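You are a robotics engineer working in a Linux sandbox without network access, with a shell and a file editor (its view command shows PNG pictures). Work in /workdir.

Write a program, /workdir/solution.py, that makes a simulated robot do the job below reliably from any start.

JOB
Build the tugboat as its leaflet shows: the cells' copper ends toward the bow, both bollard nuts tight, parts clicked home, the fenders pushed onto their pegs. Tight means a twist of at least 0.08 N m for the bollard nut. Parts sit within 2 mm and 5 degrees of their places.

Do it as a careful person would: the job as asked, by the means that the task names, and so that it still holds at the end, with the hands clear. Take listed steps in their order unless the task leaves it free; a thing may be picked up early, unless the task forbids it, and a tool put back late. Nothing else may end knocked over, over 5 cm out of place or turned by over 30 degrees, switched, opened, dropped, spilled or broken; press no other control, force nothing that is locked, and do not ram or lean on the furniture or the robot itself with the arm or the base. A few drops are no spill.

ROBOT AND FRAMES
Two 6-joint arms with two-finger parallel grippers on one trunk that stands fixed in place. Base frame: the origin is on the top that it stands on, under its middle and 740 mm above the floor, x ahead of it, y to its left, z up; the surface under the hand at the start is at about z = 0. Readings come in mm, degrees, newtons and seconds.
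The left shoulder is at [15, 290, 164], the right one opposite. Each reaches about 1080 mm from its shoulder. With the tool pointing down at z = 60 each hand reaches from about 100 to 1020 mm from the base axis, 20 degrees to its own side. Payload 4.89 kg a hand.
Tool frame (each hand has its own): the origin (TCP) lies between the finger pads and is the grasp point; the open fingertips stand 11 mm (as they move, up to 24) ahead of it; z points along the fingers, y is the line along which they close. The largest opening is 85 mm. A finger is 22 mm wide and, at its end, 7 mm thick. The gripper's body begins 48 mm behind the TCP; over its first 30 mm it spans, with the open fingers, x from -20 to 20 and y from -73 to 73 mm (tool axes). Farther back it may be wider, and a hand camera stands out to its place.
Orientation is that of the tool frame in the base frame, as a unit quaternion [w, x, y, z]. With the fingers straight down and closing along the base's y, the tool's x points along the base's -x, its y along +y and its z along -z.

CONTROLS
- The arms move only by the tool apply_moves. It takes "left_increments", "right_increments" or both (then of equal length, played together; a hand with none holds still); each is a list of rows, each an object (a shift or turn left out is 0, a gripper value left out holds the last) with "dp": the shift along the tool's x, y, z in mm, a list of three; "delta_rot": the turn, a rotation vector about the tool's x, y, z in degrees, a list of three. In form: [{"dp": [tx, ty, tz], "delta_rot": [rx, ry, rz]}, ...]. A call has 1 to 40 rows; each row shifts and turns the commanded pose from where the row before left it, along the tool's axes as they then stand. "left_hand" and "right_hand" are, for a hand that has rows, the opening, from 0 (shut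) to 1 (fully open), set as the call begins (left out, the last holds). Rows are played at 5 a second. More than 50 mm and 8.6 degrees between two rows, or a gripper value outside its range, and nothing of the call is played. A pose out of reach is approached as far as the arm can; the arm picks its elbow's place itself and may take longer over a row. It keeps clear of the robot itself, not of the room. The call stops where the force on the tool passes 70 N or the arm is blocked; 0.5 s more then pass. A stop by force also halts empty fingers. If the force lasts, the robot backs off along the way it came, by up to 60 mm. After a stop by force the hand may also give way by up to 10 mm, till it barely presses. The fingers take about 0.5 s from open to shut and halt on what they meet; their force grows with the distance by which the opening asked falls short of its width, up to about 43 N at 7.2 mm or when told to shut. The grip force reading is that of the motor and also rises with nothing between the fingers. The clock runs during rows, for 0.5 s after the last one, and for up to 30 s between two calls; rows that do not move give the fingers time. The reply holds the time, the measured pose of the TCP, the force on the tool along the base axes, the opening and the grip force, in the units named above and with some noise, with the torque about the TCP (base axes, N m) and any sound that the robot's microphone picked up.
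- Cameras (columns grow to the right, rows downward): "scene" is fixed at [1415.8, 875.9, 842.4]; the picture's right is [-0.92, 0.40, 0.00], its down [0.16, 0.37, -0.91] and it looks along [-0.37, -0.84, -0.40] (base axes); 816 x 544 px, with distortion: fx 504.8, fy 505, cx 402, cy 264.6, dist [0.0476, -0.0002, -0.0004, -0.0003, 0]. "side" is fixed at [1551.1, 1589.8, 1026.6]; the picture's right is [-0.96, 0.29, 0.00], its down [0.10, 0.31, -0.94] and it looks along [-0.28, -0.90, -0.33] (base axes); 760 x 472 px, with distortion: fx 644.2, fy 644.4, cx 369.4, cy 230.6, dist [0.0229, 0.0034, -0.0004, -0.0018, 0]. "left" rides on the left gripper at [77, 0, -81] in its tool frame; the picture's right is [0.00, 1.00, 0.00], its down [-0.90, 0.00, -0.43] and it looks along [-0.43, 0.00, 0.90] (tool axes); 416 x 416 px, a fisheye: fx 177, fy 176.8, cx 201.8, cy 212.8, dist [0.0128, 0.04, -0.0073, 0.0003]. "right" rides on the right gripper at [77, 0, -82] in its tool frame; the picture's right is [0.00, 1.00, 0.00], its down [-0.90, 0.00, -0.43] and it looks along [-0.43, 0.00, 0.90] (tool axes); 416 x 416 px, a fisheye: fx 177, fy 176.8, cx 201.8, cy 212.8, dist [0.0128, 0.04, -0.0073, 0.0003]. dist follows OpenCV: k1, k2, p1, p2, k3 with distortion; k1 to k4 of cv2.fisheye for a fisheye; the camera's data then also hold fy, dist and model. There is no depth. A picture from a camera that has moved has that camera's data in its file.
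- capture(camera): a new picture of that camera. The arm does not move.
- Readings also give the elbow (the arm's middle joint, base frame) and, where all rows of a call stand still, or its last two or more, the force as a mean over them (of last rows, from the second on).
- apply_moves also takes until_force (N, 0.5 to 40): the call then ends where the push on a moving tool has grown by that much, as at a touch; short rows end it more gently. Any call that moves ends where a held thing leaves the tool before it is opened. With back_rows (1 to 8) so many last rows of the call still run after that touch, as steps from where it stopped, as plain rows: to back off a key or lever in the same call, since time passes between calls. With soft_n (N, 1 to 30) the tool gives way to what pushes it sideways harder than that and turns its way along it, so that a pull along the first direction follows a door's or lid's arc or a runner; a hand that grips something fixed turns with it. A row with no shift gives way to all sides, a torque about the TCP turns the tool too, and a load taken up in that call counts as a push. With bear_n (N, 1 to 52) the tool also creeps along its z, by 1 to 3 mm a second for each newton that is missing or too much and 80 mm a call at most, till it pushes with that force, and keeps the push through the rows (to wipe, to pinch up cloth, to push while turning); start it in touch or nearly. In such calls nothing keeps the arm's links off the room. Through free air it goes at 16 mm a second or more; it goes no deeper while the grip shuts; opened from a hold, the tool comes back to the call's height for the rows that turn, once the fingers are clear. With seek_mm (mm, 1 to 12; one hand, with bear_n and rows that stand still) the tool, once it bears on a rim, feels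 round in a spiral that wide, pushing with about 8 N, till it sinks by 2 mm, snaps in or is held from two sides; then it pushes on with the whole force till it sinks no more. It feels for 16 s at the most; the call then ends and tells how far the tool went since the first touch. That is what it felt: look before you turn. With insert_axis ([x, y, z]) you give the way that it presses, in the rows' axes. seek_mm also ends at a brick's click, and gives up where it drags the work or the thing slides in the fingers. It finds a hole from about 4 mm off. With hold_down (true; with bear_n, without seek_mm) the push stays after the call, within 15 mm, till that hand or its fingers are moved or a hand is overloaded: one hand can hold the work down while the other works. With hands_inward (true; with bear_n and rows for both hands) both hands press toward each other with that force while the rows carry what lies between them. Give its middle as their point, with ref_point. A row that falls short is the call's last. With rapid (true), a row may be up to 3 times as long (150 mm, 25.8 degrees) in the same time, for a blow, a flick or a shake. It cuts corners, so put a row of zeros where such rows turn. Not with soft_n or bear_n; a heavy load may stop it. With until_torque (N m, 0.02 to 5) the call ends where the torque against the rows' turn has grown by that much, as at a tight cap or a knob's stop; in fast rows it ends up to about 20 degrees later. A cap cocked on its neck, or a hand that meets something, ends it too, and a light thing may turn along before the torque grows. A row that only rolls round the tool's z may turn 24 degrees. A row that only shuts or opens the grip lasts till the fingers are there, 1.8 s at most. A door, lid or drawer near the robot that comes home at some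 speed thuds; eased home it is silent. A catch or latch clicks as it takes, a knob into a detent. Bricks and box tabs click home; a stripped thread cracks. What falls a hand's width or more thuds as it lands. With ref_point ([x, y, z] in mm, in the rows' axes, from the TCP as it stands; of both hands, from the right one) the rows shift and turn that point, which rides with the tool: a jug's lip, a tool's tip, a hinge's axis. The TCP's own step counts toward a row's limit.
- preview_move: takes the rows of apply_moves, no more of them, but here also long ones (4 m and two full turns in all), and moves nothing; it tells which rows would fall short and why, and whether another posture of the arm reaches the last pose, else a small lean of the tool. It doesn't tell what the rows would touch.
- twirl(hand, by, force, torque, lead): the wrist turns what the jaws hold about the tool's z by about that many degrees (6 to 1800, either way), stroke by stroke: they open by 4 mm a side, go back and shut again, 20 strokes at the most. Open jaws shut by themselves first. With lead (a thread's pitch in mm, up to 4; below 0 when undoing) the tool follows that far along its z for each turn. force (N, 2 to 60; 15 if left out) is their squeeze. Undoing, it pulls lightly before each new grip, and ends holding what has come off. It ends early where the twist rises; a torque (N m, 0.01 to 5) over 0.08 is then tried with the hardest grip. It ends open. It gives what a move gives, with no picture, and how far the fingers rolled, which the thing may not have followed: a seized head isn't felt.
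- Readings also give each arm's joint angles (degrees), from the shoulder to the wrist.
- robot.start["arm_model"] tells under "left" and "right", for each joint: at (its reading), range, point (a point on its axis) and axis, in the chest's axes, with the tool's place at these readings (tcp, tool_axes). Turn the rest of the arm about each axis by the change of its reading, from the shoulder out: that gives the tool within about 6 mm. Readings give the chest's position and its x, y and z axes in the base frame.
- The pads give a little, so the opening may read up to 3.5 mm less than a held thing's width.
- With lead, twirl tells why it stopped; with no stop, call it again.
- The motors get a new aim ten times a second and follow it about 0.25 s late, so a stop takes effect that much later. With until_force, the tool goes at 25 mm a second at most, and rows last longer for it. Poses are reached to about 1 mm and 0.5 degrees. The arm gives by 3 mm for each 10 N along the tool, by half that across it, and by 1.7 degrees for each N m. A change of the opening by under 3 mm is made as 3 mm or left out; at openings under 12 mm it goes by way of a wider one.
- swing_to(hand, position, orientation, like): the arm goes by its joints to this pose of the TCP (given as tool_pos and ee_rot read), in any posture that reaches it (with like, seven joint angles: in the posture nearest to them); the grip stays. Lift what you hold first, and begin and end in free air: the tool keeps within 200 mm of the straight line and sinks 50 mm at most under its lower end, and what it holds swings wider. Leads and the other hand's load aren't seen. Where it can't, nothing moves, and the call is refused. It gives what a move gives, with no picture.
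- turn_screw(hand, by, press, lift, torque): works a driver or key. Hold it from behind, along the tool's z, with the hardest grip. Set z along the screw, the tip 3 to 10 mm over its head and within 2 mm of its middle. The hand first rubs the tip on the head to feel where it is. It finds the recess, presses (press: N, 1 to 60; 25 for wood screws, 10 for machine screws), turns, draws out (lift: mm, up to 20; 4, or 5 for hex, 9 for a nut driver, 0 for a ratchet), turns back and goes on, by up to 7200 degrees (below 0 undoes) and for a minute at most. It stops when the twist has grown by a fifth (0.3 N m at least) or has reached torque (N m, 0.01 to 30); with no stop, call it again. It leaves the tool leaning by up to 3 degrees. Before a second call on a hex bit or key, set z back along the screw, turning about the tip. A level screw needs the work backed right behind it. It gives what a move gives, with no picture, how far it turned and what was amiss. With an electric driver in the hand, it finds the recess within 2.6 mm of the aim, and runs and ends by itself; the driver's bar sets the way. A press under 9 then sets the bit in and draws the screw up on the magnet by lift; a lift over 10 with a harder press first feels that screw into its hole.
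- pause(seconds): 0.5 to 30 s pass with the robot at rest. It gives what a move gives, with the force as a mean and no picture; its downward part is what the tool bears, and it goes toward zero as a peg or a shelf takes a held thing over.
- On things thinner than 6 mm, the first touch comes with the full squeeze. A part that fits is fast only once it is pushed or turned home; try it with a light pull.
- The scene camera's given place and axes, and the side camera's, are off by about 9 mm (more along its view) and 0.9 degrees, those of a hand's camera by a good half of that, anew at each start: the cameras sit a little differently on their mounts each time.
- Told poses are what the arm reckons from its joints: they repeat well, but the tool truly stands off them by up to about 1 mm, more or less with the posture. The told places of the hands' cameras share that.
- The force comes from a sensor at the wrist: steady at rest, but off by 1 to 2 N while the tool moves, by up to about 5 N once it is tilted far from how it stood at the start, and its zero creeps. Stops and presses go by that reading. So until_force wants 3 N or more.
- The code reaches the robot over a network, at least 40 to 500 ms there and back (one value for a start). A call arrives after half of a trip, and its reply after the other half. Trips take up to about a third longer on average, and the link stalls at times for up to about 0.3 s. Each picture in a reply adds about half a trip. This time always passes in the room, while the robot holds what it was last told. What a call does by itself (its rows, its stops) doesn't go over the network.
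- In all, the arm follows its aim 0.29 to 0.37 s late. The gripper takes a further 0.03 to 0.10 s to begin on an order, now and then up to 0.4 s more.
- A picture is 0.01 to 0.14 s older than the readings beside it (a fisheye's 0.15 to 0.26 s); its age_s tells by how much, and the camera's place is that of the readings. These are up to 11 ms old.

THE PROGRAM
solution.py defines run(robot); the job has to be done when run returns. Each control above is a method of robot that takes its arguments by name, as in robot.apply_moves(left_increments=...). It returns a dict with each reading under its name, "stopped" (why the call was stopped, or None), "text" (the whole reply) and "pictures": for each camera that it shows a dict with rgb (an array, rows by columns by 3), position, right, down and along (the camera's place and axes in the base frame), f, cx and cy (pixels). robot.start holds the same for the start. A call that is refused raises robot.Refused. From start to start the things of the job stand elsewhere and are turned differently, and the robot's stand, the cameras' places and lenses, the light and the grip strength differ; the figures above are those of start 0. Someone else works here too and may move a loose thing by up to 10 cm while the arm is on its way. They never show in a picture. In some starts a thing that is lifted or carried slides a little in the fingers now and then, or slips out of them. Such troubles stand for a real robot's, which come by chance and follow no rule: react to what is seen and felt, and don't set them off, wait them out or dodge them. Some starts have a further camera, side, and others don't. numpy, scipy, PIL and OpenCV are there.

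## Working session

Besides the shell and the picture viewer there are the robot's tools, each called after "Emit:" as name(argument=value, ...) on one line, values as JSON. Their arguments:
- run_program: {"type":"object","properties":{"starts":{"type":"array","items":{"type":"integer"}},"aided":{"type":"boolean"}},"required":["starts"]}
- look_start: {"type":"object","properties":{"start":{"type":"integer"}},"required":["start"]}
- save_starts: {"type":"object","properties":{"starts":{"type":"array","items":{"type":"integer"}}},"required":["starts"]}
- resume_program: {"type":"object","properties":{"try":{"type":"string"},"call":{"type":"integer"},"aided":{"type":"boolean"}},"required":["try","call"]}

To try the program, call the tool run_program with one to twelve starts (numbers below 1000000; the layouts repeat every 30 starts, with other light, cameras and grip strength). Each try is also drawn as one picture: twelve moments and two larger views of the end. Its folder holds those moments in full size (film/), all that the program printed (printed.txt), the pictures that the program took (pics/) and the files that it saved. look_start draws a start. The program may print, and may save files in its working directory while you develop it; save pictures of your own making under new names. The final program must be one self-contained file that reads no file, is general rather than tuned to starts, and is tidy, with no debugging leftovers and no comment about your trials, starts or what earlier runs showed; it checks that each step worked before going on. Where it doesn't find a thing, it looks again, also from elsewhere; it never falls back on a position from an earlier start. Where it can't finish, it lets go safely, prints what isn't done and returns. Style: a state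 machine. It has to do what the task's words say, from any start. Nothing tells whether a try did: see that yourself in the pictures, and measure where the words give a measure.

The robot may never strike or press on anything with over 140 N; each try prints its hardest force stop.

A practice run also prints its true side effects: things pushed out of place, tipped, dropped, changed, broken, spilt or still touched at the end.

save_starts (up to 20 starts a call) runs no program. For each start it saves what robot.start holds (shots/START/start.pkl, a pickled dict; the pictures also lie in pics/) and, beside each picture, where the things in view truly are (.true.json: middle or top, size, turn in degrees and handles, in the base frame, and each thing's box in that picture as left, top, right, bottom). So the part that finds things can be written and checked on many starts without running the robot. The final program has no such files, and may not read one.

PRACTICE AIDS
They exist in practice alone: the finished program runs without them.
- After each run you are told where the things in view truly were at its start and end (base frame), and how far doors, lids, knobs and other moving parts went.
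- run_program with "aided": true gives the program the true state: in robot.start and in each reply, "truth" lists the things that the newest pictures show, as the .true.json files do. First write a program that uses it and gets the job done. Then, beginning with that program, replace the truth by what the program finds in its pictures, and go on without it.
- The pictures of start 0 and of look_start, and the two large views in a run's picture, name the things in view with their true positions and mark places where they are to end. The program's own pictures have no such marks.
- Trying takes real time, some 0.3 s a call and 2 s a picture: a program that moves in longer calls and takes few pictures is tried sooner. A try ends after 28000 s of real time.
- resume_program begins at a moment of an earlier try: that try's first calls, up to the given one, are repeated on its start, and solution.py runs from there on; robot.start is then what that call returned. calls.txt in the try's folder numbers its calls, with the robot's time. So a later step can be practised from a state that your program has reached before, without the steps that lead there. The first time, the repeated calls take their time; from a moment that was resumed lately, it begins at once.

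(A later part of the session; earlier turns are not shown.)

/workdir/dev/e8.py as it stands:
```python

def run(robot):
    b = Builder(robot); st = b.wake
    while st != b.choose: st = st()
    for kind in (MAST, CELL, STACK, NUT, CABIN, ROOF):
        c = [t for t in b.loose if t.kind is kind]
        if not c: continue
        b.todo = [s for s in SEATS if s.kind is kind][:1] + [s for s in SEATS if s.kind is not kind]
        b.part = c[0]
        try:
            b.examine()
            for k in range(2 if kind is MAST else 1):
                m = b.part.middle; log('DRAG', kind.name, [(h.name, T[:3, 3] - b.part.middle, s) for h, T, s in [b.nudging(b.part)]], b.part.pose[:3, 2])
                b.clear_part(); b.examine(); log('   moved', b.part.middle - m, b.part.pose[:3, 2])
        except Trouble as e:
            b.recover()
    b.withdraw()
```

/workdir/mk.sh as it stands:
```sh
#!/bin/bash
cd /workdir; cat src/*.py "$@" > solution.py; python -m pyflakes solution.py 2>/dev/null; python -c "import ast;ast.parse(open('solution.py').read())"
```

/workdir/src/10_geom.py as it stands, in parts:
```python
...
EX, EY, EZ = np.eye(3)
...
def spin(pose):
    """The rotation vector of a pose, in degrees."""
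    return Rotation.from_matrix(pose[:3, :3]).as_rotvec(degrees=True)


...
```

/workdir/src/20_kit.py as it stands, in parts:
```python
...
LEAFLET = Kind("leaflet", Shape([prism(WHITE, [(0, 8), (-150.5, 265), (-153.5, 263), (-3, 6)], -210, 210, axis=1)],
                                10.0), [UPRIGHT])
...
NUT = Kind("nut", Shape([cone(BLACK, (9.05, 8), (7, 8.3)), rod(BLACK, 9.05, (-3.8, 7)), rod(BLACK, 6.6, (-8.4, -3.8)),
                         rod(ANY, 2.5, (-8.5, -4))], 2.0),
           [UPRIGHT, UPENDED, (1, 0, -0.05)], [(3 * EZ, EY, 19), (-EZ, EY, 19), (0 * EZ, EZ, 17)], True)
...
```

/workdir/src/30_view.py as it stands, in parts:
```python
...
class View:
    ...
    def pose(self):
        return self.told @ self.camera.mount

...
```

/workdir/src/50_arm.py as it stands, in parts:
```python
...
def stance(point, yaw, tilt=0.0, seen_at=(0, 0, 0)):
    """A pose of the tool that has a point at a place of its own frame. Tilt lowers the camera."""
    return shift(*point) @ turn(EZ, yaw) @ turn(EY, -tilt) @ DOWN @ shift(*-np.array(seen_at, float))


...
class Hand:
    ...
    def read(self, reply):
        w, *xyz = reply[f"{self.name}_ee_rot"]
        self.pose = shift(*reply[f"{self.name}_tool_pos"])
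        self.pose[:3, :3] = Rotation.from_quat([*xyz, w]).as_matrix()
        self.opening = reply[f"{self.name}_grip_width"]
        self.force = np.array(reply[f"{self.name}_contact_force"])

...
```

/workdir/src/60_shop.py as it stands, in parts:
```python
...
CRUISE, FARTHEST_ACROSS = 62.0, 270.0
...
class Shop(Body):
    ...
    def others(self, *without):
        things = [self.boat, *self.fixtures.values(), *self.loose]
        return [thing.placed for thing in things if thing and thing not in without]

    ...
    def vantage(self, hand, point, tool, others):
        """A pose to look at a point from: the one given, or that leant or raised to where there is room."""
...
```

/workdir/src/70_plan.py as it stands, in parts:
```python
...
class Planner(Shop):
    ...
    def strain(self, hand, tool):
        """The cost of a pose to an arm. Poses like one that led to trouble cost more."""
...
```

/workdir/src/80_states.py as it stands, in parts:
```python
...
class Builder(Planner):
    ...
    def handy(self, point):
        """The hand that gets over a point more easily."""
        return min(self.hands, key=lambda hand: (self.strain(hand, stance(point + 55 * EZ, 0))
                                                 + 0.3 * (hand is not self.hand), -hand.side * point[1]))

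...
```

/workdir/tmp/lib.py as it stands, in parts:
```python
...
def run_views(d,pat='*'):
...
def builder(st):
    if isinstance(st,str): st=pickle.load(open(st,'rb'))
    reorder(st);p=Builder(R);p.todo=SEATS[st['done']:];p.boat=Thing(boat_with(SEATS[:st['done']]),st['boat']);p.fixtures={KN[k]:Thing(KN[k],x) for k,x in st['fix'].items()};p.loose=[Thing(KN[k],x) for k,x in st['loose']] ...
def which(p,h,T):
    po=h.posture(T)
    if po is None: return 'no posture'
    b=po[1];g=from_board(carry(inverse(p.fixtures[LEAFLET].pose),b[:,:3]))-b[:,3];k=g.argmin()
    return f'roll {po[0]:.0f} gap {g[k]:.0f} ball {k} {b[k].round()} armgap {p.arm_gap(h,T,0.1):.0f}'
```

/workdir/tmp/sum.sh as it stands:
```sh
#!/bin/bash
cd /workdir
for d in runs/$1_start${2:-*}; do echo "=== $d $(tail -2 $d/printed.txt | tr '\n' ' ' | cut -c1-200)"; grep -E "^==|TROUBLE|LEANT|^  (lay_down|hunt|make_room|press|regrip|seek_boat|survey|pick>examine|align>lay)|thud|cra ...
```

Emit:
run_program(starts=[33,34], aided=true)

```text
start 33: the program ran to its end; ended at 420 s after 190 calls; force stops 0; side effects: none; picture: runs/024_start33/film.png
truly, at the start (base frame, mm): ballast slug middle [577.0, -316.0, 20.0], turned 99.0 degrees; ballast slug middle [659.0, -167.0, 20.0], turned -178.0 degrees; tugboat deck middle [610.0, -10.0, 26.0], turned 90.0 degrees; tire fender middle [459.0, -266.0, 27.0], turned 90.0 degrees; tire fender middle [459.0, -206.0, 27.0], turned 90.0 degrees; tire fender middle [411.0, -266.0, 27.0], turned 90.0 degrees; tire fender middle [411.0, -206.0, 27.0], turned 90.0 degrees; boat motor middle [510.0, -321.0, 17.0], turned -139.0 degrees; green cell middle [381.0, -328.0, 16.0], turned 174.0 degrees; green cell middle [518.0, -219.0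, 16.0], turned -62.0 degrees; bollard nut middle [589.0, 300.0, 18.0], turned 162.0 degrees; bollard nut middle [672.0, 231.0, 18.0], turned 122.0 degrees; tugboat cabin middle [402.0, 190.0, 29.0], turned 71.0 degrees; tow winch middle [656.0, 341.0, 13.0], turned 93.0 degrees; wheelhouse middle [584.0, 155.0, 26.0], turned 180.0 degrees; smokestack middle [657.0, 145.0, 22.0], turned -95.0 degrees
truly, at the end (base frame, mm): ballast slug middle [577.0, -316.0, 20.0], turned 99.0 degrees; ballast slug middle [659.0, -167.0, 20.0], turned -178.0 degrees; tugboat deck middle [610.0, -10.0, 26.0], turned 90.0 degrees; tire fender middle [459.0, -266.0, 27.0], turned 90.0 degrees; tire fender middle [459.0, -206.0, 27.0], turned 90.0 degrees; tire fender middle [411.0, -266.0, 27.0], turned 90.0 degrees; tire fender middle [411.0, -206.0, 27.0], turned 90.0 degrees; boat motor middle [510.0, -321.0, 17.0], turned -139.0 degrees; green cell middle [381.0, -328.0, 16.0], turned 174.0 degrees; green cell middle [511.0, -201.0, 16.0], turned -61.0 degrees; bollard nut middle [589.0, 300.0, 18.0], turned 162.0 degrees; bollard nut middle [672.0, 231.0, 18.0], turned 122.0 degrees; tugboat cabin middle [395.0, 172.0, 29.0], turned 69.0 degrees; tow winch middle [656.0, 341.0, 13.0], turned 93.0 degrees; wheelhouse middle [584.0, 155.0, 26.0], turned 180.0 degrees; smokestack middle [656.0, 133.0, 22.0], turned -95.0 degrees

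start 34: the program ran to its end; ended at 385 s after 196 calls; force stops 0; side effects: none; picture: runs/024_start34/film.png
truly, at the start (base frame, mm): ballast slug middle [534.0, -405.0, 20.0], turned -154.0 degrees; ballast slug middle [628.0, -336.0, 20.0], turned -172.0 degrees; tugboat deck middle [610.0, -110.0, 26.0], turned 90.0 degrees; tire fender middle [459.0, -366.0, 27.0], turned 90.0 degrees; tire fender middle [459.0, -306.0, 27.0], turned 90.0 degrees; tire fender middle [411.0, -366.0, 27.0], turned 90.0 degrees; tire fender middle [411.0, -306.0, 27.0], turned 90.0 degrees; boat motor middle [526.0, -263.0, 17.0], turned 34.0 degrees; green cell middle [616.0, -422.0, 16.0], turned 48.0 degrees; green cell middle [505.0, -325.0, 16.0], turned 62.0 degrees; bollard nut middle [630.0, 114.0, 18.0], turned -102.0 degrees; bollard nut middle [561.0, 105.0, 18.0], turned 135.0 degrees; tugboat cabin middle [386.0, 167.0, 29.0], turned -13.0 degrees; tow winch middle [670.0, 182.0, 19.0], turned -62.0 degrees; wheelhouse middle [508.0, 62.0, 26.0], turned 90.0 degrees; smokestack middle [473.0, 113.0, 22.0], turned -44.0 degrees
truly, at the end (base frame, mm): ballast slug middle [534.0, -405.0, 20.0], turned -154.0 degrees; ballast slug middle [628.0, -336.0, 20.0], turned -172.0 degrees; tugboat deck middle [610.0, -110.0, 26.0], turned 90.0 degrees; tire fender middle [459.0, -366.0, 27.0], turned 90.0 degrees; tire fender middle [459.0, -306.0, 27.0], turned 90.0 degrees; tire fender middle [411.0, -366.0, 27.0], turned 90.0 degrees; tire fender middle [411.0, -306.0, 27.0], turned 90.0 degrees; boat motor middle [526.0, -263.0, 17.0], turned 34.0 degrees; green cell middle [616.0, -422.0, 16.0], turned 48.0 degrees; green cell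 middle [505.0, -325.0, 16.0], turned 62.0 degrees; bollard nut middle [623.0, 96.0, 18.0], turned -98.0 degrees; bollard nut middle [561.0, 105.0, 18.0], turned 135.0 degrees; tugboat cabin middle [379.0, 153.0, 29.0], turned -19.0 degrees; tow winch middle [670.0, 182.0, 19.0], turned -62.0 degrees; wheelhouse middle [545.0, 18.0, 26.0], turned 92.0 degrees; smokestack middle [455.0, 113.0, 22.0], turned 128.0 degrees
```

```bash
cd /workdir; for s in 33 34; do echo "## $s"; grep -v "^==" runs/024_start$s/trace.txt | tail -n +5 | grep -v "clear_part>" | cut -c1-170; done
```

```text
## 33
  examine>pick v35 cpu2 mast [454.3 321.1   7.1] up [-1.0, -0.0, 0.0]
DRAG mast [('left', array([ 12.8, -22.5,  27.8]), array([-10.9,  19.1,   0. ]))] [ 1.  -0.2  0. ]
    feel3 l at [467.5 299.2  33.5] F[ 0.1 -0.7 -0.4] w0.0  
  examine>pick v38 cpu2 mast [458.2 348.1   7.1] up [-1.0, -0.0, -0.0]
   moved [ 4.  26.9  0. ] [ 1.  -0.2 -0. ]
DRAG mast [('left', array([ -1.6, -21.8,  24.5]), array([-4.8, 21.5,  0. ]))] [ 1.  -0.2 -0. ]
    feel3 l at [456.8 325.6  31.2] F[-0.1  0.3 -0.1] w0.0  
  examine>pick v41 cpu2 mast [455.  361.4   7.1] up [-1.0, -0.0, 0.0]
   moved [-3.2 13.4  0. ] [ 1.  -0.2  0. ]
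  examine>pick v44 cpu3 cell [ 517.7 -217.9   16.2] up [-1.0, -0.05, 0.01] dtrue [ 0.3 -1.1 -0.2] tilt 11
DRAG cell [('right', array([ 13.2, -32.5,  25.2]), array([-8.3, 20.4,  0. ]))] [ 0.5 -0.9  0. ]
    feel3 r at [ 531.  -249.8   41.8] F[ 0.  -0.1  1.5] w0.0 row 3 (right hand): TOUCH 
  examine>pick v47 cpu3 cell [ 510.5 -200.7   16.1] up [-1.0, -0.0, 0.0] dtrue [ 0.5 -0.3 -0.1] tilt 11
   moved [-7.2 17.2 -0.1] [ 0.5 -0.9  0. ]
  examine>pick v50 cpu2 smokestack [656.7 146.1  22.2] up [-1.0, -0.09, 0.0] dtrue [ 0.3 -1.1 -0.2] tilt 90
DRAG smokestack [('right', array([-6.1, 21. , 30.4]), array([ -0.2, -22. ,   0. ]))] [-1.   0.1  0. ]
    feel3 r at [650.2 167.6  51.5] F[-0.1  0.7  0.7] w0.0  
  examine>pick v53 cpu2 smokestack [656.4 133.6  22.5] up [-1.0, -0.09, -0.01] dtrue [-0.4 -0.6 -0.5] tilt 90
   moved [ -0.4 -12.5   0.3] [-1.   0.1 -0. ]
  examine TROUBLE Trouble('there is no room to look') t333 v56
  recover>choose v56 cpu0 
  examine>pick v56 cpu5 cabin [402.4 190.4  29. ] up [0.01, -0.01, 1.0] dtrue [-0.4 -0.4  0. ] tilt 0
DRAG cabin [('left', array([19.9, 51.7, 28.2]), array([ -7.9, -20.5,   0. ]))] [-0. -0.  1.]
    feel3 l at [421.7 242.7  55.4] F[-0.2 -0.4  0.1] w0.0  
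  examine>pick v59 cpu5 cabin [395.1 172.9  28.9] up [0.0, -0.0, 1.0] dtrue [-0.1 -0.9  0.1] tilt 0
   moved [ -7.3 -17.5  -0.1] [-0. -0.  1.]
  examine>pick v62 cpu2 roof [485.9 210.4  17.6] up [-0.0, 0.0, 1.0]
DRAG roof [('left', array([-8.2, 17.3, 26.8]), array([  9.4, -19.9,   0. ]))] [ 0. -0.  1.]
    feel3 l at [477.7 227.7  43.3] F[-0.3 -0.5  0. ] w0.0  
  examine>pick v65 cpu2 roof [494.6 192.7  17.6] up [-0.0, 0.0, 1.0]
   moved [  8.7 -17.7  -0. ] [ 0. -0.  1.]
  withdraw>None v68 cpu0 
## 34
  examine>pick v33 cpu2 mast [685.7  97.6   9.4] up [-0.98, -0.0, -0.21]
DRAG mast [('left', array([-33.2, -23.4,  28. ]), array([18. , 12.7,  0. ]))] [ 0.7  0.7 -0.2]
    feel3 l at [652.6  74.   36.7] F[ 0.4 -1.2  0.2] w0.0  
  examine>pick v36 cpu2 mast [694.7 105.1   7.1] up [-1.0, -0.0, -0.0]
   moved [ 9.   7.5 -2.3] [ 0.6  0.8 -0. ]
DRAG mast [('left', array([-33.4, -21.4,  27.8]), array([18.5, 11.9,  0. ]))] [ 0.6  0.8 -0. ]
    feel3 l at [661.6  83.7  33.8] F[ 0.6 -1.  -0.7] w0.0  
  examine>pick v39 cpu2 mast [694.4 104.8   7.1] up [-1.0, -0.0, -0.0]
   moved [-0.3 -0.3 -0. ] [ 0.6  0.8 -0. ]
  examine>pick v42 cpu3 cell [ 505.3 -325.6   16.1] up [-1.0, 0.0, 0.0] dtrue [-0.3  0.6 -0.1] tilt 11
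  recover>choose v45 cpu0 
  examine>pick v45 cpu3 smokestack [473.4 111.9  22.2] up [-1.0, 0.0, -0.0] dtrue [-0.4  1.1 -0.2] tilt 90
DRAG smokestack [('left', array([32.1, 11.5, 31.4]), array([-20.7,  -7.4,   0. ]))] [ 0.7  0.7 -0. ]
    feel3 l at [506.7 123.6  51.9] F[ 0.5 -0.2  0.3] w0.0  
  examine>pick v48 cpu2 smokestack [455.4 112.7  22.1] up [-1.0, 0.0, -0.0] dtrue [-0.4  0.3 -0.1] tilt 90
   moved [-18.    0.8  -0.1] [ 0.8  0.6 -0. ]
  examine>pick v51 cpu3 nut [630.6 113.5  17.4] up [0.0, -0.0, 1.0] dtrue [-0.6  0.5  0.6] tilt 0
DRAG nut [('left', array([ 7.1, 20.9, 26.6]), array([ -7.1, -20.8,   0. ]))] [-0.  0.  1.]
    feel3 l at [637.8 135.1  43.1] F[ 0.2 -0.9 -0.1] w0.0  
  examine>pick v54 cpu3 nut [623.9  95.3  17.4] up [-0.0, 0.0, 1.0] dtrue [-0.9  0.7  0.6] tilt 0
   moved [ -6.6 -18.2  -0. ] [-0. -0.  1.]
  examine>pick v57 cpu6 cabin [386.5 166.1  28.8] up [0.0, -0.01, 1.0] dtrue [-0.5  0.9  0.2] tilt 0
DRAG cabin [('left', array([26.2, 39.9, 28.2]), array([-12.1, -18.4,   0. ]))] [0. 0. 1.]
    feel3 l at [413.2 206.3  55.6] F[-0.2 -1.   0.1] w0.0  
  examine>pick v60 cpu6 cabin [379.6 152.6  28.8] up [0.0, -0.0, 1.0] dtrue [-0.6  0.4  0.2] tilt 0
   moved [ -7.  -13.5  -0. ] [0. 0. 1.]
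  examine>pick v63 cpu3 roof [493.9 200.2  17.5] up [-0.02, 0.01, 1.0]
DRAG roof [('left', array([-1.6, 19. , 26.8]), array([  1.8, -21.9,   0. ]))] [ 0. -0.  1.]
    feel3 l at [492.4 219.8  43.6] F[ 0.3 -0.7  0. ] w0.0  
  examine>pick v66 cpu2 roof [495.  180.3  17.7] up [-0.03, 0.01, 1.0]
   moved [  1.1 -19.9   0.2] [0. 0. 1.]
  withdraw>None v69 cpu0 
```

```bash
cd /workdir; export OMP_NUM_THREADS=1 OPENBLAS_NUM_THREADS=1; cat > tmp/t10.py <<'E'
exec(open('tmp/lib.py').read())
v=run_views('024_start33','055*')[0];p=builder(v.state)
print(p.fixtures[LEAFLET].pose[:2,3],spin(p.fixtures[LEAFLET].pose))
for t in p.loose:
    if t.kind is NUT:
        print(t.middle)
        for h in p.hands:
            p.hand=h;print(h.name,p.strain(h,stance(t.middle+55*EZ,0)),which(p,h,stance(t.middle+55*EZ,0)),p.handy(t.middle).name)
            for yaw,tilt in ((-80, 22), (0, -10), (80, 22)):
                T=p.vantage(h,t.middle,stance(t.middle,yaw,tilt,(5,0,40)),p.others(t));print('  ',T is not None and which(p,h,T))
E
timeout 500 python tmp/t10.py
```

```text
[299.58  33.54] [0.  0.  5.7]
[671.89 231.34  17.49]
left inf roll 5 gap -12 ball 8 [107. 277. 274.  66.] armgap -12 left
   False
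   False
   False
right inf roll -38 gap -59 ball 14 [ 174. -155.  270.   66.] armgap -59 left
   False
   False
   roll 48 gap 13 ball 12 [ 105. -206.  311.   66.] armgap 13
[589.14 300.7   17.4 ]
left inf roll -2 gap -2 ball 8 [101. 283. 283.  66.] armgap -2 left
   False
   roll 10 gap 14 ball 8 [ 67. 279. 285.  66.] armgap 14
   roll 90 gap 10 ball 8 [ 70. 277. 283.  66.] armgap 10
right inf roll -45 gap -51 ball 15 [ 158. -127.  279.   66.] armgap -inf left
   False
   False
   False
```

```bash
cd /workdir
./mk.sh dev/hook.py; ls dev
```

```text
e1.py
e2.py
e3.py
e4.py
e5.py
e6.py
e7.py
e8.py
hook.py
plan.txt
t1.py
xlib.py
```

Emit:
run_program(starts=[40,42,44,46,48,50,52,53], aided=true)

```text
start 40: the program ran to its end; ended at 2680 s after 1072 calls; force stops 0; side effects: none; picture: runs/025_start40/film.png
truly, at the start (base frame, mm): ballast slug middle [571.0, -318.0, 20.0], turned -31.0 degrees; ballast slug middle [666.0, -186.0, 20.0], turned -90.0 degrees; tugboat deck middle [610.0, -10.0, 26.0], turned 90.0 degrees; tire fender middle [459.0, -266.0, 27.0], turned 90.0 degrees; tire fender middle [459.0, -206.0, 27.0], turned 90.0 degrees; tire fender middle [411.0, -266.0, 27.0], turned 90.0 degrees; tire fender middle [411.0, -206.0, 27.0], turned 90.0 degrees; boat motor middle [434.0, -324.0, 17.0], turned 4.0 degrees; green cell middle [486.0, -334.0, 15.0], turned 98.0 degrees; green cell middle [643.0, -263.0, 16.0], turned 89.0 degrees; bollard nut middle [665.0, 293.0, 18.0], turned 151.0 degrees; bollard nut middle [567.0, 213.0, 18.0], turned -61.0 degrees; tugboat cabin middle [420.0, 205.0, 29.0], turned 90.0 degrees; tow winch middle [497.0, 230.0, 19.0], turned 178.0 degrees; wheelhouse middle [508.0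, 162.0, 26.0], turned 90.0 degrees; smokestack middle [565.0, 157.0, 22.0], turned -176.0 degrees
truly, at the end (base frame, mm): ballast slug middle [467.0, 28.0, 26.0], turned 75.0 degrees; tugboat deck middle [467.0, -6.0, 58.0], turned 90.0 degrees; tire fender middle [413.0, 10.0, 36.0], turned 89.0 degrees; tire fender middle [412.0, -50.0, 36.0], turned 90.0 degrees; tire fender middle [520.0, 9.0, 36.0], turned 90.0 degrees; tire fender middle [520.0, -51.0, 36.0], turned 90.0 degrees; green cell middle [451.0, -24.0, 28.0], turned 90.0 degrees; green cell middle [481.0, -24.0, 28.0], turned 89.0 degrees; bollard nut middle [467.0, 88.0, 63.0], turned -158.0 degrees; bollard nut middle [465.0, -108.0, 64.0], turned 87.0 degrees; tugboat cabin middle [467.0, 6.0, 75.0], turned 90.0 degrees; tow winch middle [466.0, -64.0, 68.0], turned -91.0 degrees; wheelhouse middle [467.0, 25.0, 102.0], turned 90.0 degrees; smokestack middle [467.0, -19.0, 107.0], turned -166.0 degrees; wheelhouse roof middle [467.0, 25.0, 124.0], turned 90.0 degrees; smokestack ring middle [467.0, -19.0, 129.0], turned -118.0 degrees
troubles {'0examine': 1, '12align': 1} MB 483

start 42: the program ran to its end; ended at 2144 s after 953 calls; force stops 0; side effects: none; picture: runs/025_start42/film.png
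truly, at the start (base frame, mm): ballast slug middle [652.0, -405.0, 10.0], turned 5.0 degrees; ballast slug middle [638.0, -343.0, 20.0], turned 155.0 degrees; tugboat deck middle [610.0, -60.0, 26.0], turned 90.0 degrees; tire fender middle [459.0, -316.0, 27.0], turned 90.0 degrees; tire fender middle [459.0, -256.0, 27.0], turned 90.0 degrees; tire fender middle [411.0, -316.0, 27.0], turned 90.0 degrees; tire fender middle [411.0, -256.0, 27.0], turned 90.0 degrees; boat motor middle [662.0, -215.0, 17.0], turned -26.0 degrees; green cell middle [575.0, -443.0, 7.0], turned 38.0 degrees; green cell middle [516.0, -228.0, 16.0], turned 128.0 degrees; bollard nut middle [593.0, 254.0, 18.0], turned -42.0 degrees; bollard nut middle [483.0, 248.0, 18.0], turned -2.0 degrees; tugboat cabin middle [405.0, 225.0, 29.0], turned -79.0 degrees; tow winch middle [667.0, 105.0, 19.0], turned 165.0 degrees; wheelhouse middle [508.0, 112.0, 26.0], turned 90.0 degrees; smokestack middle [544.0, 340.0, 13.0], turned -101.0 degrees
truly, at the end (base frame, mm): ballast slug middle [462.0, -22.0, 26.0], turned -20.0 degrees; ballast slug middle [460.0, 10.0, 26.0], turned -62.0 degrees; tugboat deck middle [465.0, -56.0, 58.0], turned 94.0 degrees; tire fender middle [410.0, -45.0, 36.0], turned -86.0 degrees; tire fender middle [414.0, -105.0, 36.0], turned -86.0 degrees; tire fender middle [517.0, -38.0, 36.0], turned -86.0 degrees; tire fender middle [521.0, -98.0, 36.0], turned -86.0 degrees; boat motor middle [470.0, -131.0, 29.0], turned 94.0 degrees; green cell middle [481.0, -73.0, 28.0], turned 94.0 degrees; green cell middle [451.0, -75.0, 28.0], turned 94.0 degrees; bollard nut middle [471.0, -158.0, 63.0], turned -109.0 degrees; bollard nut middle [459.0, 38.0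, 63.0], turned 117.0 degrees; tugboat cabin middle [464.0, -44.0, 75.0], turned 94.0 degrees; tow winch middle [469.0, -114.0, 68.0], turned -87.0 degrees; wheelhouse middle [463.0, -25.0, 102.0], turned 94.0 degrees; smokestack middle [466.0, -69.0, 107.0], turned -148.0 degrees
troubles {'1pick': 1} MB 442

start 44: the program ran to its end; ended at 916 s after 445 calls; force stops 0; side effects: none; picture: runs/025_start44/film.png
truly, at the start (base frame, mm): ballast slug middle [623.0, -225.0, 20.0], turned -55.0 degrees; ballast slug middle [435.0, -352.0, 10.0], turned 180.0 degrees; tugboat deck middle [610.0, -10.0, 26.0], turned 90.0 degrees; tire fender middle [459.0, -266.0, 27.0], turned 90.0 degrees; tire fender middle [459.0, -206.0, 27.0], turned 90.0 degrees; tire fender middle [411.0, -266.0, 27.0], turned 90.0 degrees; tire fender middle [411.0, -206.0, 27.0], turned 90.0 degrees; boat motor middle [574.0, -316.0, 17.0], turned -101.0 degrees; green cell middle [624.0, -172.0, 16.0], turned -26.0 degrees; green cell middle [509.0, -175.0, 16.0], turned 36.0 degrees; bollard nut middle [640.0, 264.0, 18.0], turned -131.0 degrees; bollard nut middle [568.0, 307.0, 18.0], turned 154.0 degrees; tugboat cabin middle [416.0, 247.0, 29.0], turned -11.0 degrees; tow winch middle [693.0, 300.0, 14.0], turned 21.0 degrees; wheelhouse middle [489.0, 167.0, 26.0], turned -27.0 degrees; smokestack middle [585.0, 153.0, 31.0], turned 90.0 degrees
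truly, at the end (base frame, mm): ballast slug middle [459.0, 58.0, 26.0], turned 53.0 degrees; ballast slug middle [435.0, -352.0, 10.0], turned 180.0 degrees; tugboat deck middle [610.0, -10.0, 26.0], turned 90.0 degrees; tire fender middle [459.0, -266.0, 27.0], turned 90.0 degrees; tire fender middle [459.0, -206.0, 27.0], turned 90.0 degrees; tire fender middle [411.0, -266.0, 27.0], turned 90.0 degrees; tire fender middle [411.0, -206.0, 27.0], turned 90.0 degrees; boat motor middle [574.0, -316.0, 17.0], turned -101.0 degrees; green cell middle [624.0, -172.0, 16.0], turned -26.0 degrees; green cell middle [509.0, -175.0, 16.0], turned 36.0 degrees; bollard nut middle [640.0, 264.0, 18.0], turned -131.0 degrees; bollard nut middle [568.0, 307.0, 18.0], turned 154.0 degrees; tugboat cabin middle [416.0, 247.0, 29.0], turned -11.0 degrees; tow winch middle [693.0, 300.0, 14.0], turned 20.0 degrees; wheelhouse middle [489.0, 167.0, 26.0], turned -27.0 degrees; smokestack middle [585.0, 153.0, 31.0], turned 90.0 degrees
Not fitted: aft slug, port cell, starboard cell, motor, deck, bow nut, stern nut, winch, cabin, smokestack, wheelhouse, stack ring, roof, mast, forward starboard fender, aft starboard fender, forward port fender, aft port fender
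troubles {} MB 337

start 46: the program ran to its end; ended at 1340 s after 704 calls; force stops 0; side effects: none; picture: runs/025_start46/film.png
truly, at the start (base frame, mm): ballast slug middle [630.0, -325.0, 20.0], turned -143.0 degrees; ballast slug middle [568.0, -164.0, 20.0], turned -26.0 degrees; tugboat deck middle [610.0, -10.0, 26.0], turned 90.0 degrees; tire fender middle [459.0, -266.0, 27.0], turned 90.0 degrees; tire fender middle [459.0, -206.0, 27.0], turned 90.0 degrees; tire fender middle [411.0, -266.0, 27.0], turned 90.0 degrees; tire fender middle [411.0, -206.0, 27.0], turned 90.0 degrees; boat motor middle [510.0, -188.0, 17.0], turned -132.0 degrees; green cell middle [438.0, -364.0, 7.0], turned -11.0 degrees; green cell middle [520.0, -295.0, 16.0], turned 113.0 degrees; bollard nut middle [633.0, 223.0, 18.0], turned -69.0 degrees; bollard nut middle [571.0, 306.0, 18.0], turned 135.0 degrees; tugboat cabin middle [420.0, 205.0, 29.0], turned 90.0 degrees; tow winch middle [640.0, -165.0, 19.0], turned -76.0 degrees; wheelhouse middle [493.0, 180.0, 26.0], turned 101.0 degrees; smokestack middle [572.0, 188.0, 22.0], turned 143.0 degrees
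truly, at the end (base frame, mm): ballast slug middle [469.0, 24.0, 26.0], turned 12.0 degrees; ballast slug middle [471.0, 56.0, 26.0], turned 117.0 degrees; tugboat deck middle [472.0, -9.0, 65.0], turned 89.0 degrees; tire fender middle [460.0, -266.0, 27.0], turned 90.0 degrees; tire fender middle [460.0, -206.0, 27.0], turned 90.0 degrees; tire fender middle [412.0, -266.0, 27.0], turned 90.0 degrees; tire fender middle [412.0, -206.0, 27.0], turned 90.0 degrees; boat motor middle [463.0, -84.0, 29.0], turned 87.0 degrees; green cell middle [452.0, -27.0, 28.0], turned 86.0 degrees; green cell middle [481.0, -29.0, 28.0], turned 87.0 degrees; bollard nut middle [473.0, 84.0, 65.0], turned -1.0 degrees; bollard nut middle [531.0, -174.0, 18.0], turned -119.0 degrees; tugboat cabin middle [421.0, 205.0, 29.0], turned 90.0 degrees; tow winch middle [641.0, -165.0, 19.0], turned -76.0 degrees; wheelhouse middle [494.0, 180.0, 26.0], turned 101.0 degrees; smokestack middle [573.0, 189.0, 22.0], turned 143.0 degrees
Not fitted: stern nut, winch, cabin, smokestack, wheelhouse, stack ring, roof, mast, forward starboard fender, aft starboard fender, forward port fender, aft port fender
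troubles {'5pick': 1, '7insert': 2, '7align': 13} MB 385

start 48: the program ran to its end; ended at 2690 s after 1013 calls; force stops 0; side effects: none; picture: runs/025_start48/film.png
truly, at the start (base frame, mm): ballast slug middle [632.0, -408.0, 20.0], turned -70.0 degrees; ballast slug middle [603.0, -309.0, 20.0], turned 155.0 degrees; tugboat deck middle [610.0, -110.0, 26.0], turned 90.0 degrees; tire fender middle [459.0, -366.0, 27.0], turned 90.0 degrees; tire fender middle [459.0, -306.0, 27.0], turned 90.0 degrees; tire fender middle [411.0, -366.0, 27.0], turned 90.0 degrees; tire fender middle [411.0, -306.0, 27.0], turned 90.0 degrees; boat motor middle [423.0, -433.0, 17.0], turned 77.0 degrees; green cell middle [507.0, -380.0, 16.0], turned 123.0 degrees; green cell middle [645.0, -280.0, 16.0], turned 88.0 degrees; bollard nut middle [675.0, 52.0, 18.0], turned 110.0 degrees; bollard nut middle [685.0, 172.0, 9.0], turned -147.0 degrees; tugboat cabin middle [406.0, 183.0, 29.0], turned 113.0 degrees; tow winch middle [504.0, 97.0, 19.0], turned 140.0 degrees; wheelhouse middle [652.0, 110.0, 26.0], turned -133.0 degrees; smokestack middle [585.0, 53.0, 31.0], turned 90.0 degrees
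truly, at the end (base frame, mm): ballast slug middle [452.0, -38.0, 26.0], turned 169.0 degrees; ballast slug middle [453.0, -70.0, 26.0], turned -173.0 degrees; tugboat deck middle [455.0, -105.0, 58.0], turned 93.0 degrees; tire fender middle [403.0, -152.0, 36.0], turned -88.0 degrees; tire fender middle [401.0, -92.0, 36.0], turned -87.0 degrees; tire fender middle [508.0, -87.0, 36.0], turned 93.0 degrees; tire fender middle [511.0, -147.0, 36.0], turned 93.0 degrees; boat motor middle [459.0, -179.0, 29.0], turned 94.0 degrees; green cell middle [441.0, -123.0, 28.0], turned 93.0 degrees; green cell middle [471.0, -121.0, 28.0], turned 93.0 degrees; bollard nut middle [460.0, -206.0, 64.0], turned -71.0 degrees; bollard nut middle [450.0, -10.0, 63.0], turned -163.0 degrees; tugboat cabin middle [455.0, -93.0, 75.0], turned 93.0 degrees; tow winch middle [458.0, -163.0, 68.0], turned -87.0 degrees; wheelhouse middle [454.0, -74.0, 102.0], turned 93.0 degrees; smokestack middle [456.0, -118.0, 107.0], turned -161.0 degrees
troubles {'16insert': 1} MB 431

start 50: the program ran to its end; ended at 2729 s after 1101 calls; force stops 0; side effects: none; picture: runs/025_start50/film.png
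truly, at the start (base frame, mm): ballast slug middle [521.0, -319.0, 20.0], turned 177.0 degrees; ballast slug middle [577.0, -190.0, 20.0], turned 87.0 degrees; tugboat deck middle [610.0, -10.0, 26.0], turned 90.0 degrees; tire fender middle [459.0, -266.0, 27.0], turned 90.0 degrees; tire fender middle [459.0, -206.0, 27.0], turned 90.0 degrees; tire fender middle [411.0, -266.0, 27.0], turned 90.0 degrees; tire fender middle [411.0, -206.0, 27.0], turned 90.0 degrees; boat motor middle [604.0, -322.0, 17.0], turned 25.0 degrees; green cell middle [452.0, -375.0, 7.0], turned 18.0 degrees; green cell middle [616.0, -257.0, 16.0], turned -105.0 degrees; bollard nut middle [575.0, 308.0, 18.0], turned 13.0 degrees; bollard nut middle [688.0, 188.0, 9.0], turned 146.0 degrees; tugboat cabin middle [420.0, 185.0, 29.0], turned -66.0 degrees; tow winch middle [688.0, 80.0, 10.0], turned 178.0 degrees; wheelhouse middle [503.0, 227.0, 26.0], turned -88.0 degrees; smokestack middle [644.0, 153.0, 22.0], turned 172.0 degrees
truly, at the end (base frame, mm): ballast slug middle [451.0, 33.0, 26.0], turned 38.0 degrees; ballast slug middle [452.0, 65.0, 26.0], turned -4.0 degrees; tugboat deck middle [449.0, -1.0, 58.0], turned 87.0 degrees; tire fender middle [460.0, -266.0, 27.0], turned 90.0 degrees; tire fender middle [501.0, -49.0, 36.0], turned -93.0 degrees; tire fender middle [504.0, 12.0, 36.0], turned -93.0 degrees; tire fender middle [408.0, -122.0, 23.0], turned 70.0 degrees; boat motor middle [446.0, -75.0, 29.0], turned 89.0 degrees; green cell middle [434.0, -18.0, 28.0], turned 88.0 degrees; green cell middle [464.0, -20.0, 28.0], turned 87.0 degrees; bollard nut middle [445.0, -103.0, 63.0], turned 21.0 degrees; bollard nut middle [454.0, 93.0, 64.0], turned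 -24.0 degrees; tugboat cabin middle [450.0, 11.0, 75.0], turned 87.0 degrees; tow winch middle [447.0, -59.0, 68.0], turned -93.0 degrees; wheelhouse middle [451.0, 30.0, 102.0], turned 87.0 degrees; smokestack middle [449.0, -14.0, 107.0], turned -118.0 degrees
Not fitted: forward port fender, aft port fender
troubles {'17align': 1} MB 414

start 52: the program ran to its end; ended at 2454 s after 1112 calls; force stops 1, the hardest at 70 N; side effects: none; picture: runs/025_start52/film.png
truly, at the start (base frame, mm): ballast slug middle [656.0, -421.0, 20.0], turned 75.0 degrees; ballast slug middle [664.0, -316.0, 20.0], turned 1.0 degrees; tugboat deck middle [610.0, -110.0, 26.0], turned 90.0 degrees; tire fender middle [459.0, -366.0, 27.0], turned 90.0 degrees; tire fender middle [459.0, -306.0, 27.0], turned 90.0 degrees; tire fender middle [411.0, -366.0, 27.0], turned 90.0 degrees; tire fender middle [411.0, -306.0, 27.0], turned 90.0 degrees; boat motor middle [555.0, -281.0, 17.0], turned 90.0 degrees; green cell middle [539.0, -396.0, 16.0], turned 168.0 degrees; green cell middle [655.0, -279.0, 16.0], turned -163.0 degrees; bollard nut middle [672.0, 36.0, 18.0], turned 67.0 degrees; bollard nut middle [655.0, 160.0, 18.0], turned 90.0 degrees; tugboat cabin middle [402.0, 159.0, 29.0], turned 2.0 degrees; tow winch middle [513.0, 221.0, 14.0], turned 130.0 degrees; wheelhouse middle [508.0, 62.0, 26.0], turned 90.0 degrees; smokestack middle [638.0, 201.0, 22.0], turned 159.0 degrees
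truly, at the end (base frame, mm): ballast slug middle [442.0, -46.0, 26.0], turned -103.0 degrees; ballast slug middle [446.0, -76.0, 30.0], turned -141.0 degrees; tugboat deck middle [446.0, -112.0, 58.0], turned 93.0 degrees; tire fender middle [460.0, -366.0, 27.0], turned 90.0 degrees; tire fender middle [460.0, -306.0, 27.0], turned 90.0 degrees; tire fender middle [508.0, -93.0, 35.0], turned -100.0 degrees; tire fender middle [412.0, -306.0, 27.0], turned 90.0 degrees; boat motor middle [451.0, -186.0, 29.0], turned 93.0 degrees; green cell middle [432.0, -131.0, 28.0], turned 94.0 degrees; green cell middle [462.0, -129.0, 29.0], turned 94.0 degrees; bollard nut middle [453.0, -214.0, 63.0], turned -88.0 degrees; bollard nut middle [440.0, -18.0, 63.0], turned -64.0 degrees; tugboat cabin middle [446.0, -100.0, 75.0], turned 93.0 degrees; tow winch middle [450.0, -170.0, 68.0], turned 94.0 degrees; wheelhouse middle [375.0, -38.0, 32.0], turned -12.0 degrees; smokestack middle [447.0, -125.0, 107.0], turned 57.0 degrees
Not fitted: forward starboard fender, aft starboard fender, forward port fender, aft port fender
troubles {'1pick': 1, '15insert': 1, '15check': 16} MB 380

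start 53: the program ran to its end; ended at 2615 s after 1126 calls; force stops 0; side effects: none; picture: runs/025_start53/film.png
truly, at the start (base frame, mm): ballast slug middle [477.0, -402.0, 10.0], turned 1.0 degrees; ballast slug middle [702.0, -228.0, 10.0], turned -92.0 degrees; tugboat deck middle [610.0, -60.0, 26.0], turned 90.0 degrees; tire fender middle [459.0, -316.0, 27.0], turned 90.0 degrees; tire fender middle [459.0, -256.0, 27.0], turned 90.0 degrees; tire fender middle [411.0, -316.0, 27.0], turned 90.0 degrees; tire fender middle [411.0, -256.0, 27.0], turned 90.0 degrees; boat motor middle [530.0, -248.0, 17.0], turned -44.0 degrees; green cell middle [582.0, -259.0, 16.0], turned -168.0 degrees; green cell middle [605.0, -229.0, 16.0], turned -26.0 degrees; bollard nut middle [585.0, 253.0, 18.0], turned -70.0 degrees; bollard nut middle [526.0, 216.0, 18.0], turned -140.0 degrees; tugboat cabin middle [393.0, 226.0, 29.0], turned -77.0 degrees; tow winch middle [686.0, 138.0, 14.0], turned -56.0 degrees; wheelhouse middle [508.0, 112.0, 26.0], turned 90.0 degrees; smokestack middle [513.0, 162.0, 22.0], turned -72.0 degrees
truly, at the end (base frame, mm): ballast slug middle [466.0, -28.0, 26.0], turned 1.0 degrees; ballast slug middle [464.0, 3.0, 26.0], turned 119.0 degrees; tugboat deck middle [469.0, -62.0, 58.0], turned 94.0 degrees; tire fender middle [415.0, -52.0, 36.0], turned 95.0 degrees; tire fender middle [419.0, -112.0, 36.0], turned -85.0 degrees; tire fender middle [522.0, -43.0, 36.0], turned 95.0 degrees; tire fender middle [526.0, -103.0, 36.0], turned -86.0 degrees; boat motor middle [475.0, -137.0, 29.0], turned 94.0 degrees; green cell middle [456.0, -81.0, 28.0], turned 94.0 degrees; bollard nut middle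 [478.0, -164.0, 64.0], turned 178.0 degrees; bollard nut middle [462.0, 31.0, 63.0], turned -41.0 degrees; tugboat cabin middle [469.0, -50.0, 75.0], turned 94.0 degrees; tow winch middle [474.0, -120.0, 68.0], turned 95.0 degrees; wheelhouse middle [467.0, -31.0, 102.0], turned 94.0 degrees; smokestack middle [470.0, -75.0, 107.0], turned -55.0 degrees; wheelhouse roof middle [467.0, -31.0, 124.0], turned -86.0 degrees
troubles {'18insert': 1} MB 443
```

```bash
cd /workdir; tmp/sum.sh 025 | cut -c1-220 | awk '!(/15check|check TROUBLE/ && n++>3)' | head -120
```

```text
=== runs/025_start40 troubles {'0examine': 1, '12align': 1} MB 483 
 survey
     examine TROUBLE Trouble('there is no room to look') t171 v32
    make_room press [1] press [5] press [8] lay_down lay_down [10] lay_down [12]
     align TROUBLE Slipped('the stack ring slipped out of the fingers') t1746 v168
    hunt [14] survey [15] align lay_down [16] align lay_down [18]
=== runs/025_start42 troubles {'1pick': 1} MB 442 
 survey press [1]
     pick TROUBLE Trouble('no free way for the right hand') t258 v50
    make_room lay_down press [2] hunt [5] press [8] lay_down [10] lay_down [18]
=== runs/025_start44 Not fitted: aft slug, port cell, starboard cell, motor, deck, bow nut, stern nut, winch, cabin, smokestack, wheelhouse, stack ring, roof, mast, forward starboard fender, aft starboard fender, forward
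 survey press [1] survey survey survey survey survey survey survey survey
=== runs/025_start46 Not fitted: stern nut, winch, cabin, smokestack, wheelhouse, stack ring, roof, mast, forward starboard fender, aft starboard fender, forward port fender, aft port fender troubles {'5pick': 1, '7inser
 survey press [1] press [2] pick hunt lay_down [5] press press
     pick TROUBLE Trouble('the fingers met something over the deck') t723 v116
    hunt [7]
     insert TROUBLE Trouble('the stern nut does not go in') t991 v143
    lay_down
     insert TROUBLE Trouble('the stern nut does not go in') t1067 v150
    lay_down
     align TROUBLE Strayed('the boat is not where it was') t1116 v155
    seek_boat
     align TROUBLE Strayed('the boat is not where it was') t1132 v159
    seek_boat
     align TROUBLE Strayed('the boat is not where it was') t1150 v164
    seek_boat
     align TROUBLE Strayed('the boat is not where it was') t1167 v169
    seek_boat
     align TROUBLE Strayed('the boat is not where it was') t1185 v174
    seek_boat
     align TROUBLE Strayed('the boat is not where it was') t1202 v179
    seek_boat
     align TROUBLE Strayed('the boat is not where it was') t1219 v184
    seek_boat
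     align TROUBLE Strayed('the boat is not where it was') t1237 v189
    seek_boat
     align TROUBLE Strayed('the boat is not where it was') t1254 v194
    seek_boat
     align TROUBLE Strayed('the boat is not where it was') t1272 v199
    seek_boat
     align TROUBLE Strayed('the boat is not where it was') t1289 v204
    seek_boat
     align TROUBLE Strayed('the boat is not where it was') t1307 v209
    seek_boat
     align TROUBLE Strayed('the boat is not where it was') t1324 v214
    lay_down
=== runs/025_start48 troubles {'16insert': 1} MB 431 
 survey make_room hunt press [1] press [5] press [8] lay_down lay_down [15] align lay_down [16]
     insert TROUBLE Trouble('the aft starboard fender does not go in') t2263 v217
    lay_down [18]
=== runs/025_start50 Not fitted: forward port fender, aft port fender troubles {'17align': 1} MB 414 
 survey press [1] press [2] pick hunt [5] press [8] lay_down [10] lay_down [11] align lay_down [17]
     align TROUBLE Slipped('the fender slipped out of the fingers') t1921 v228
    hunt
=== runs/025_start52 Not fitted: forward starboard fender, aft starboard fender, forward port fender, aft port fender troubles {'1pick': 1, '15insert': 1, '15check': 16} MB 380 
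 survey make_room press [1]
     pick TROUBLE Slipped('the slug slipped out of the fingers') t342 v54
    hunt press [2] lay_down [5] press [8] lay_down lay_down [9] align lay_down [10] lay_down pick hunt lay_down [14] lay_down [15]
     insert TROUBLE Slipped('the fender slipped out of the fingers') t2066 v244
   
     check TROUBLE Strayed('the boat is not where it was') t2087 v244
    seek_boat
     check TROUBLE Strayed('the boat is not where it was') t2110 v249
    seek_boat
     check TROUBLE Strayed('the boat is not where it was') t2134 v254
    seek_boat
    seek_boat
    seek_boat
    seek_boat
    seek_boat
    seek_boat
    seek_boat
    seek_boat
    seek_boat
    seek_boat
    seek_boat
    seek_boat
    seek_boat
   
=== runs/025_start53 troubles {'18insert': 1} MB 443 
 survey lay_down press [1] survey lay_down press [2] lay_down [5] press [8] lay_down [10] lay_down [11] hunt [14] lay_down [15] align lay_down [18]
     insert TROUBLE Trouble('the aft port fender does not go in') t2456 v274
    lay_down
```

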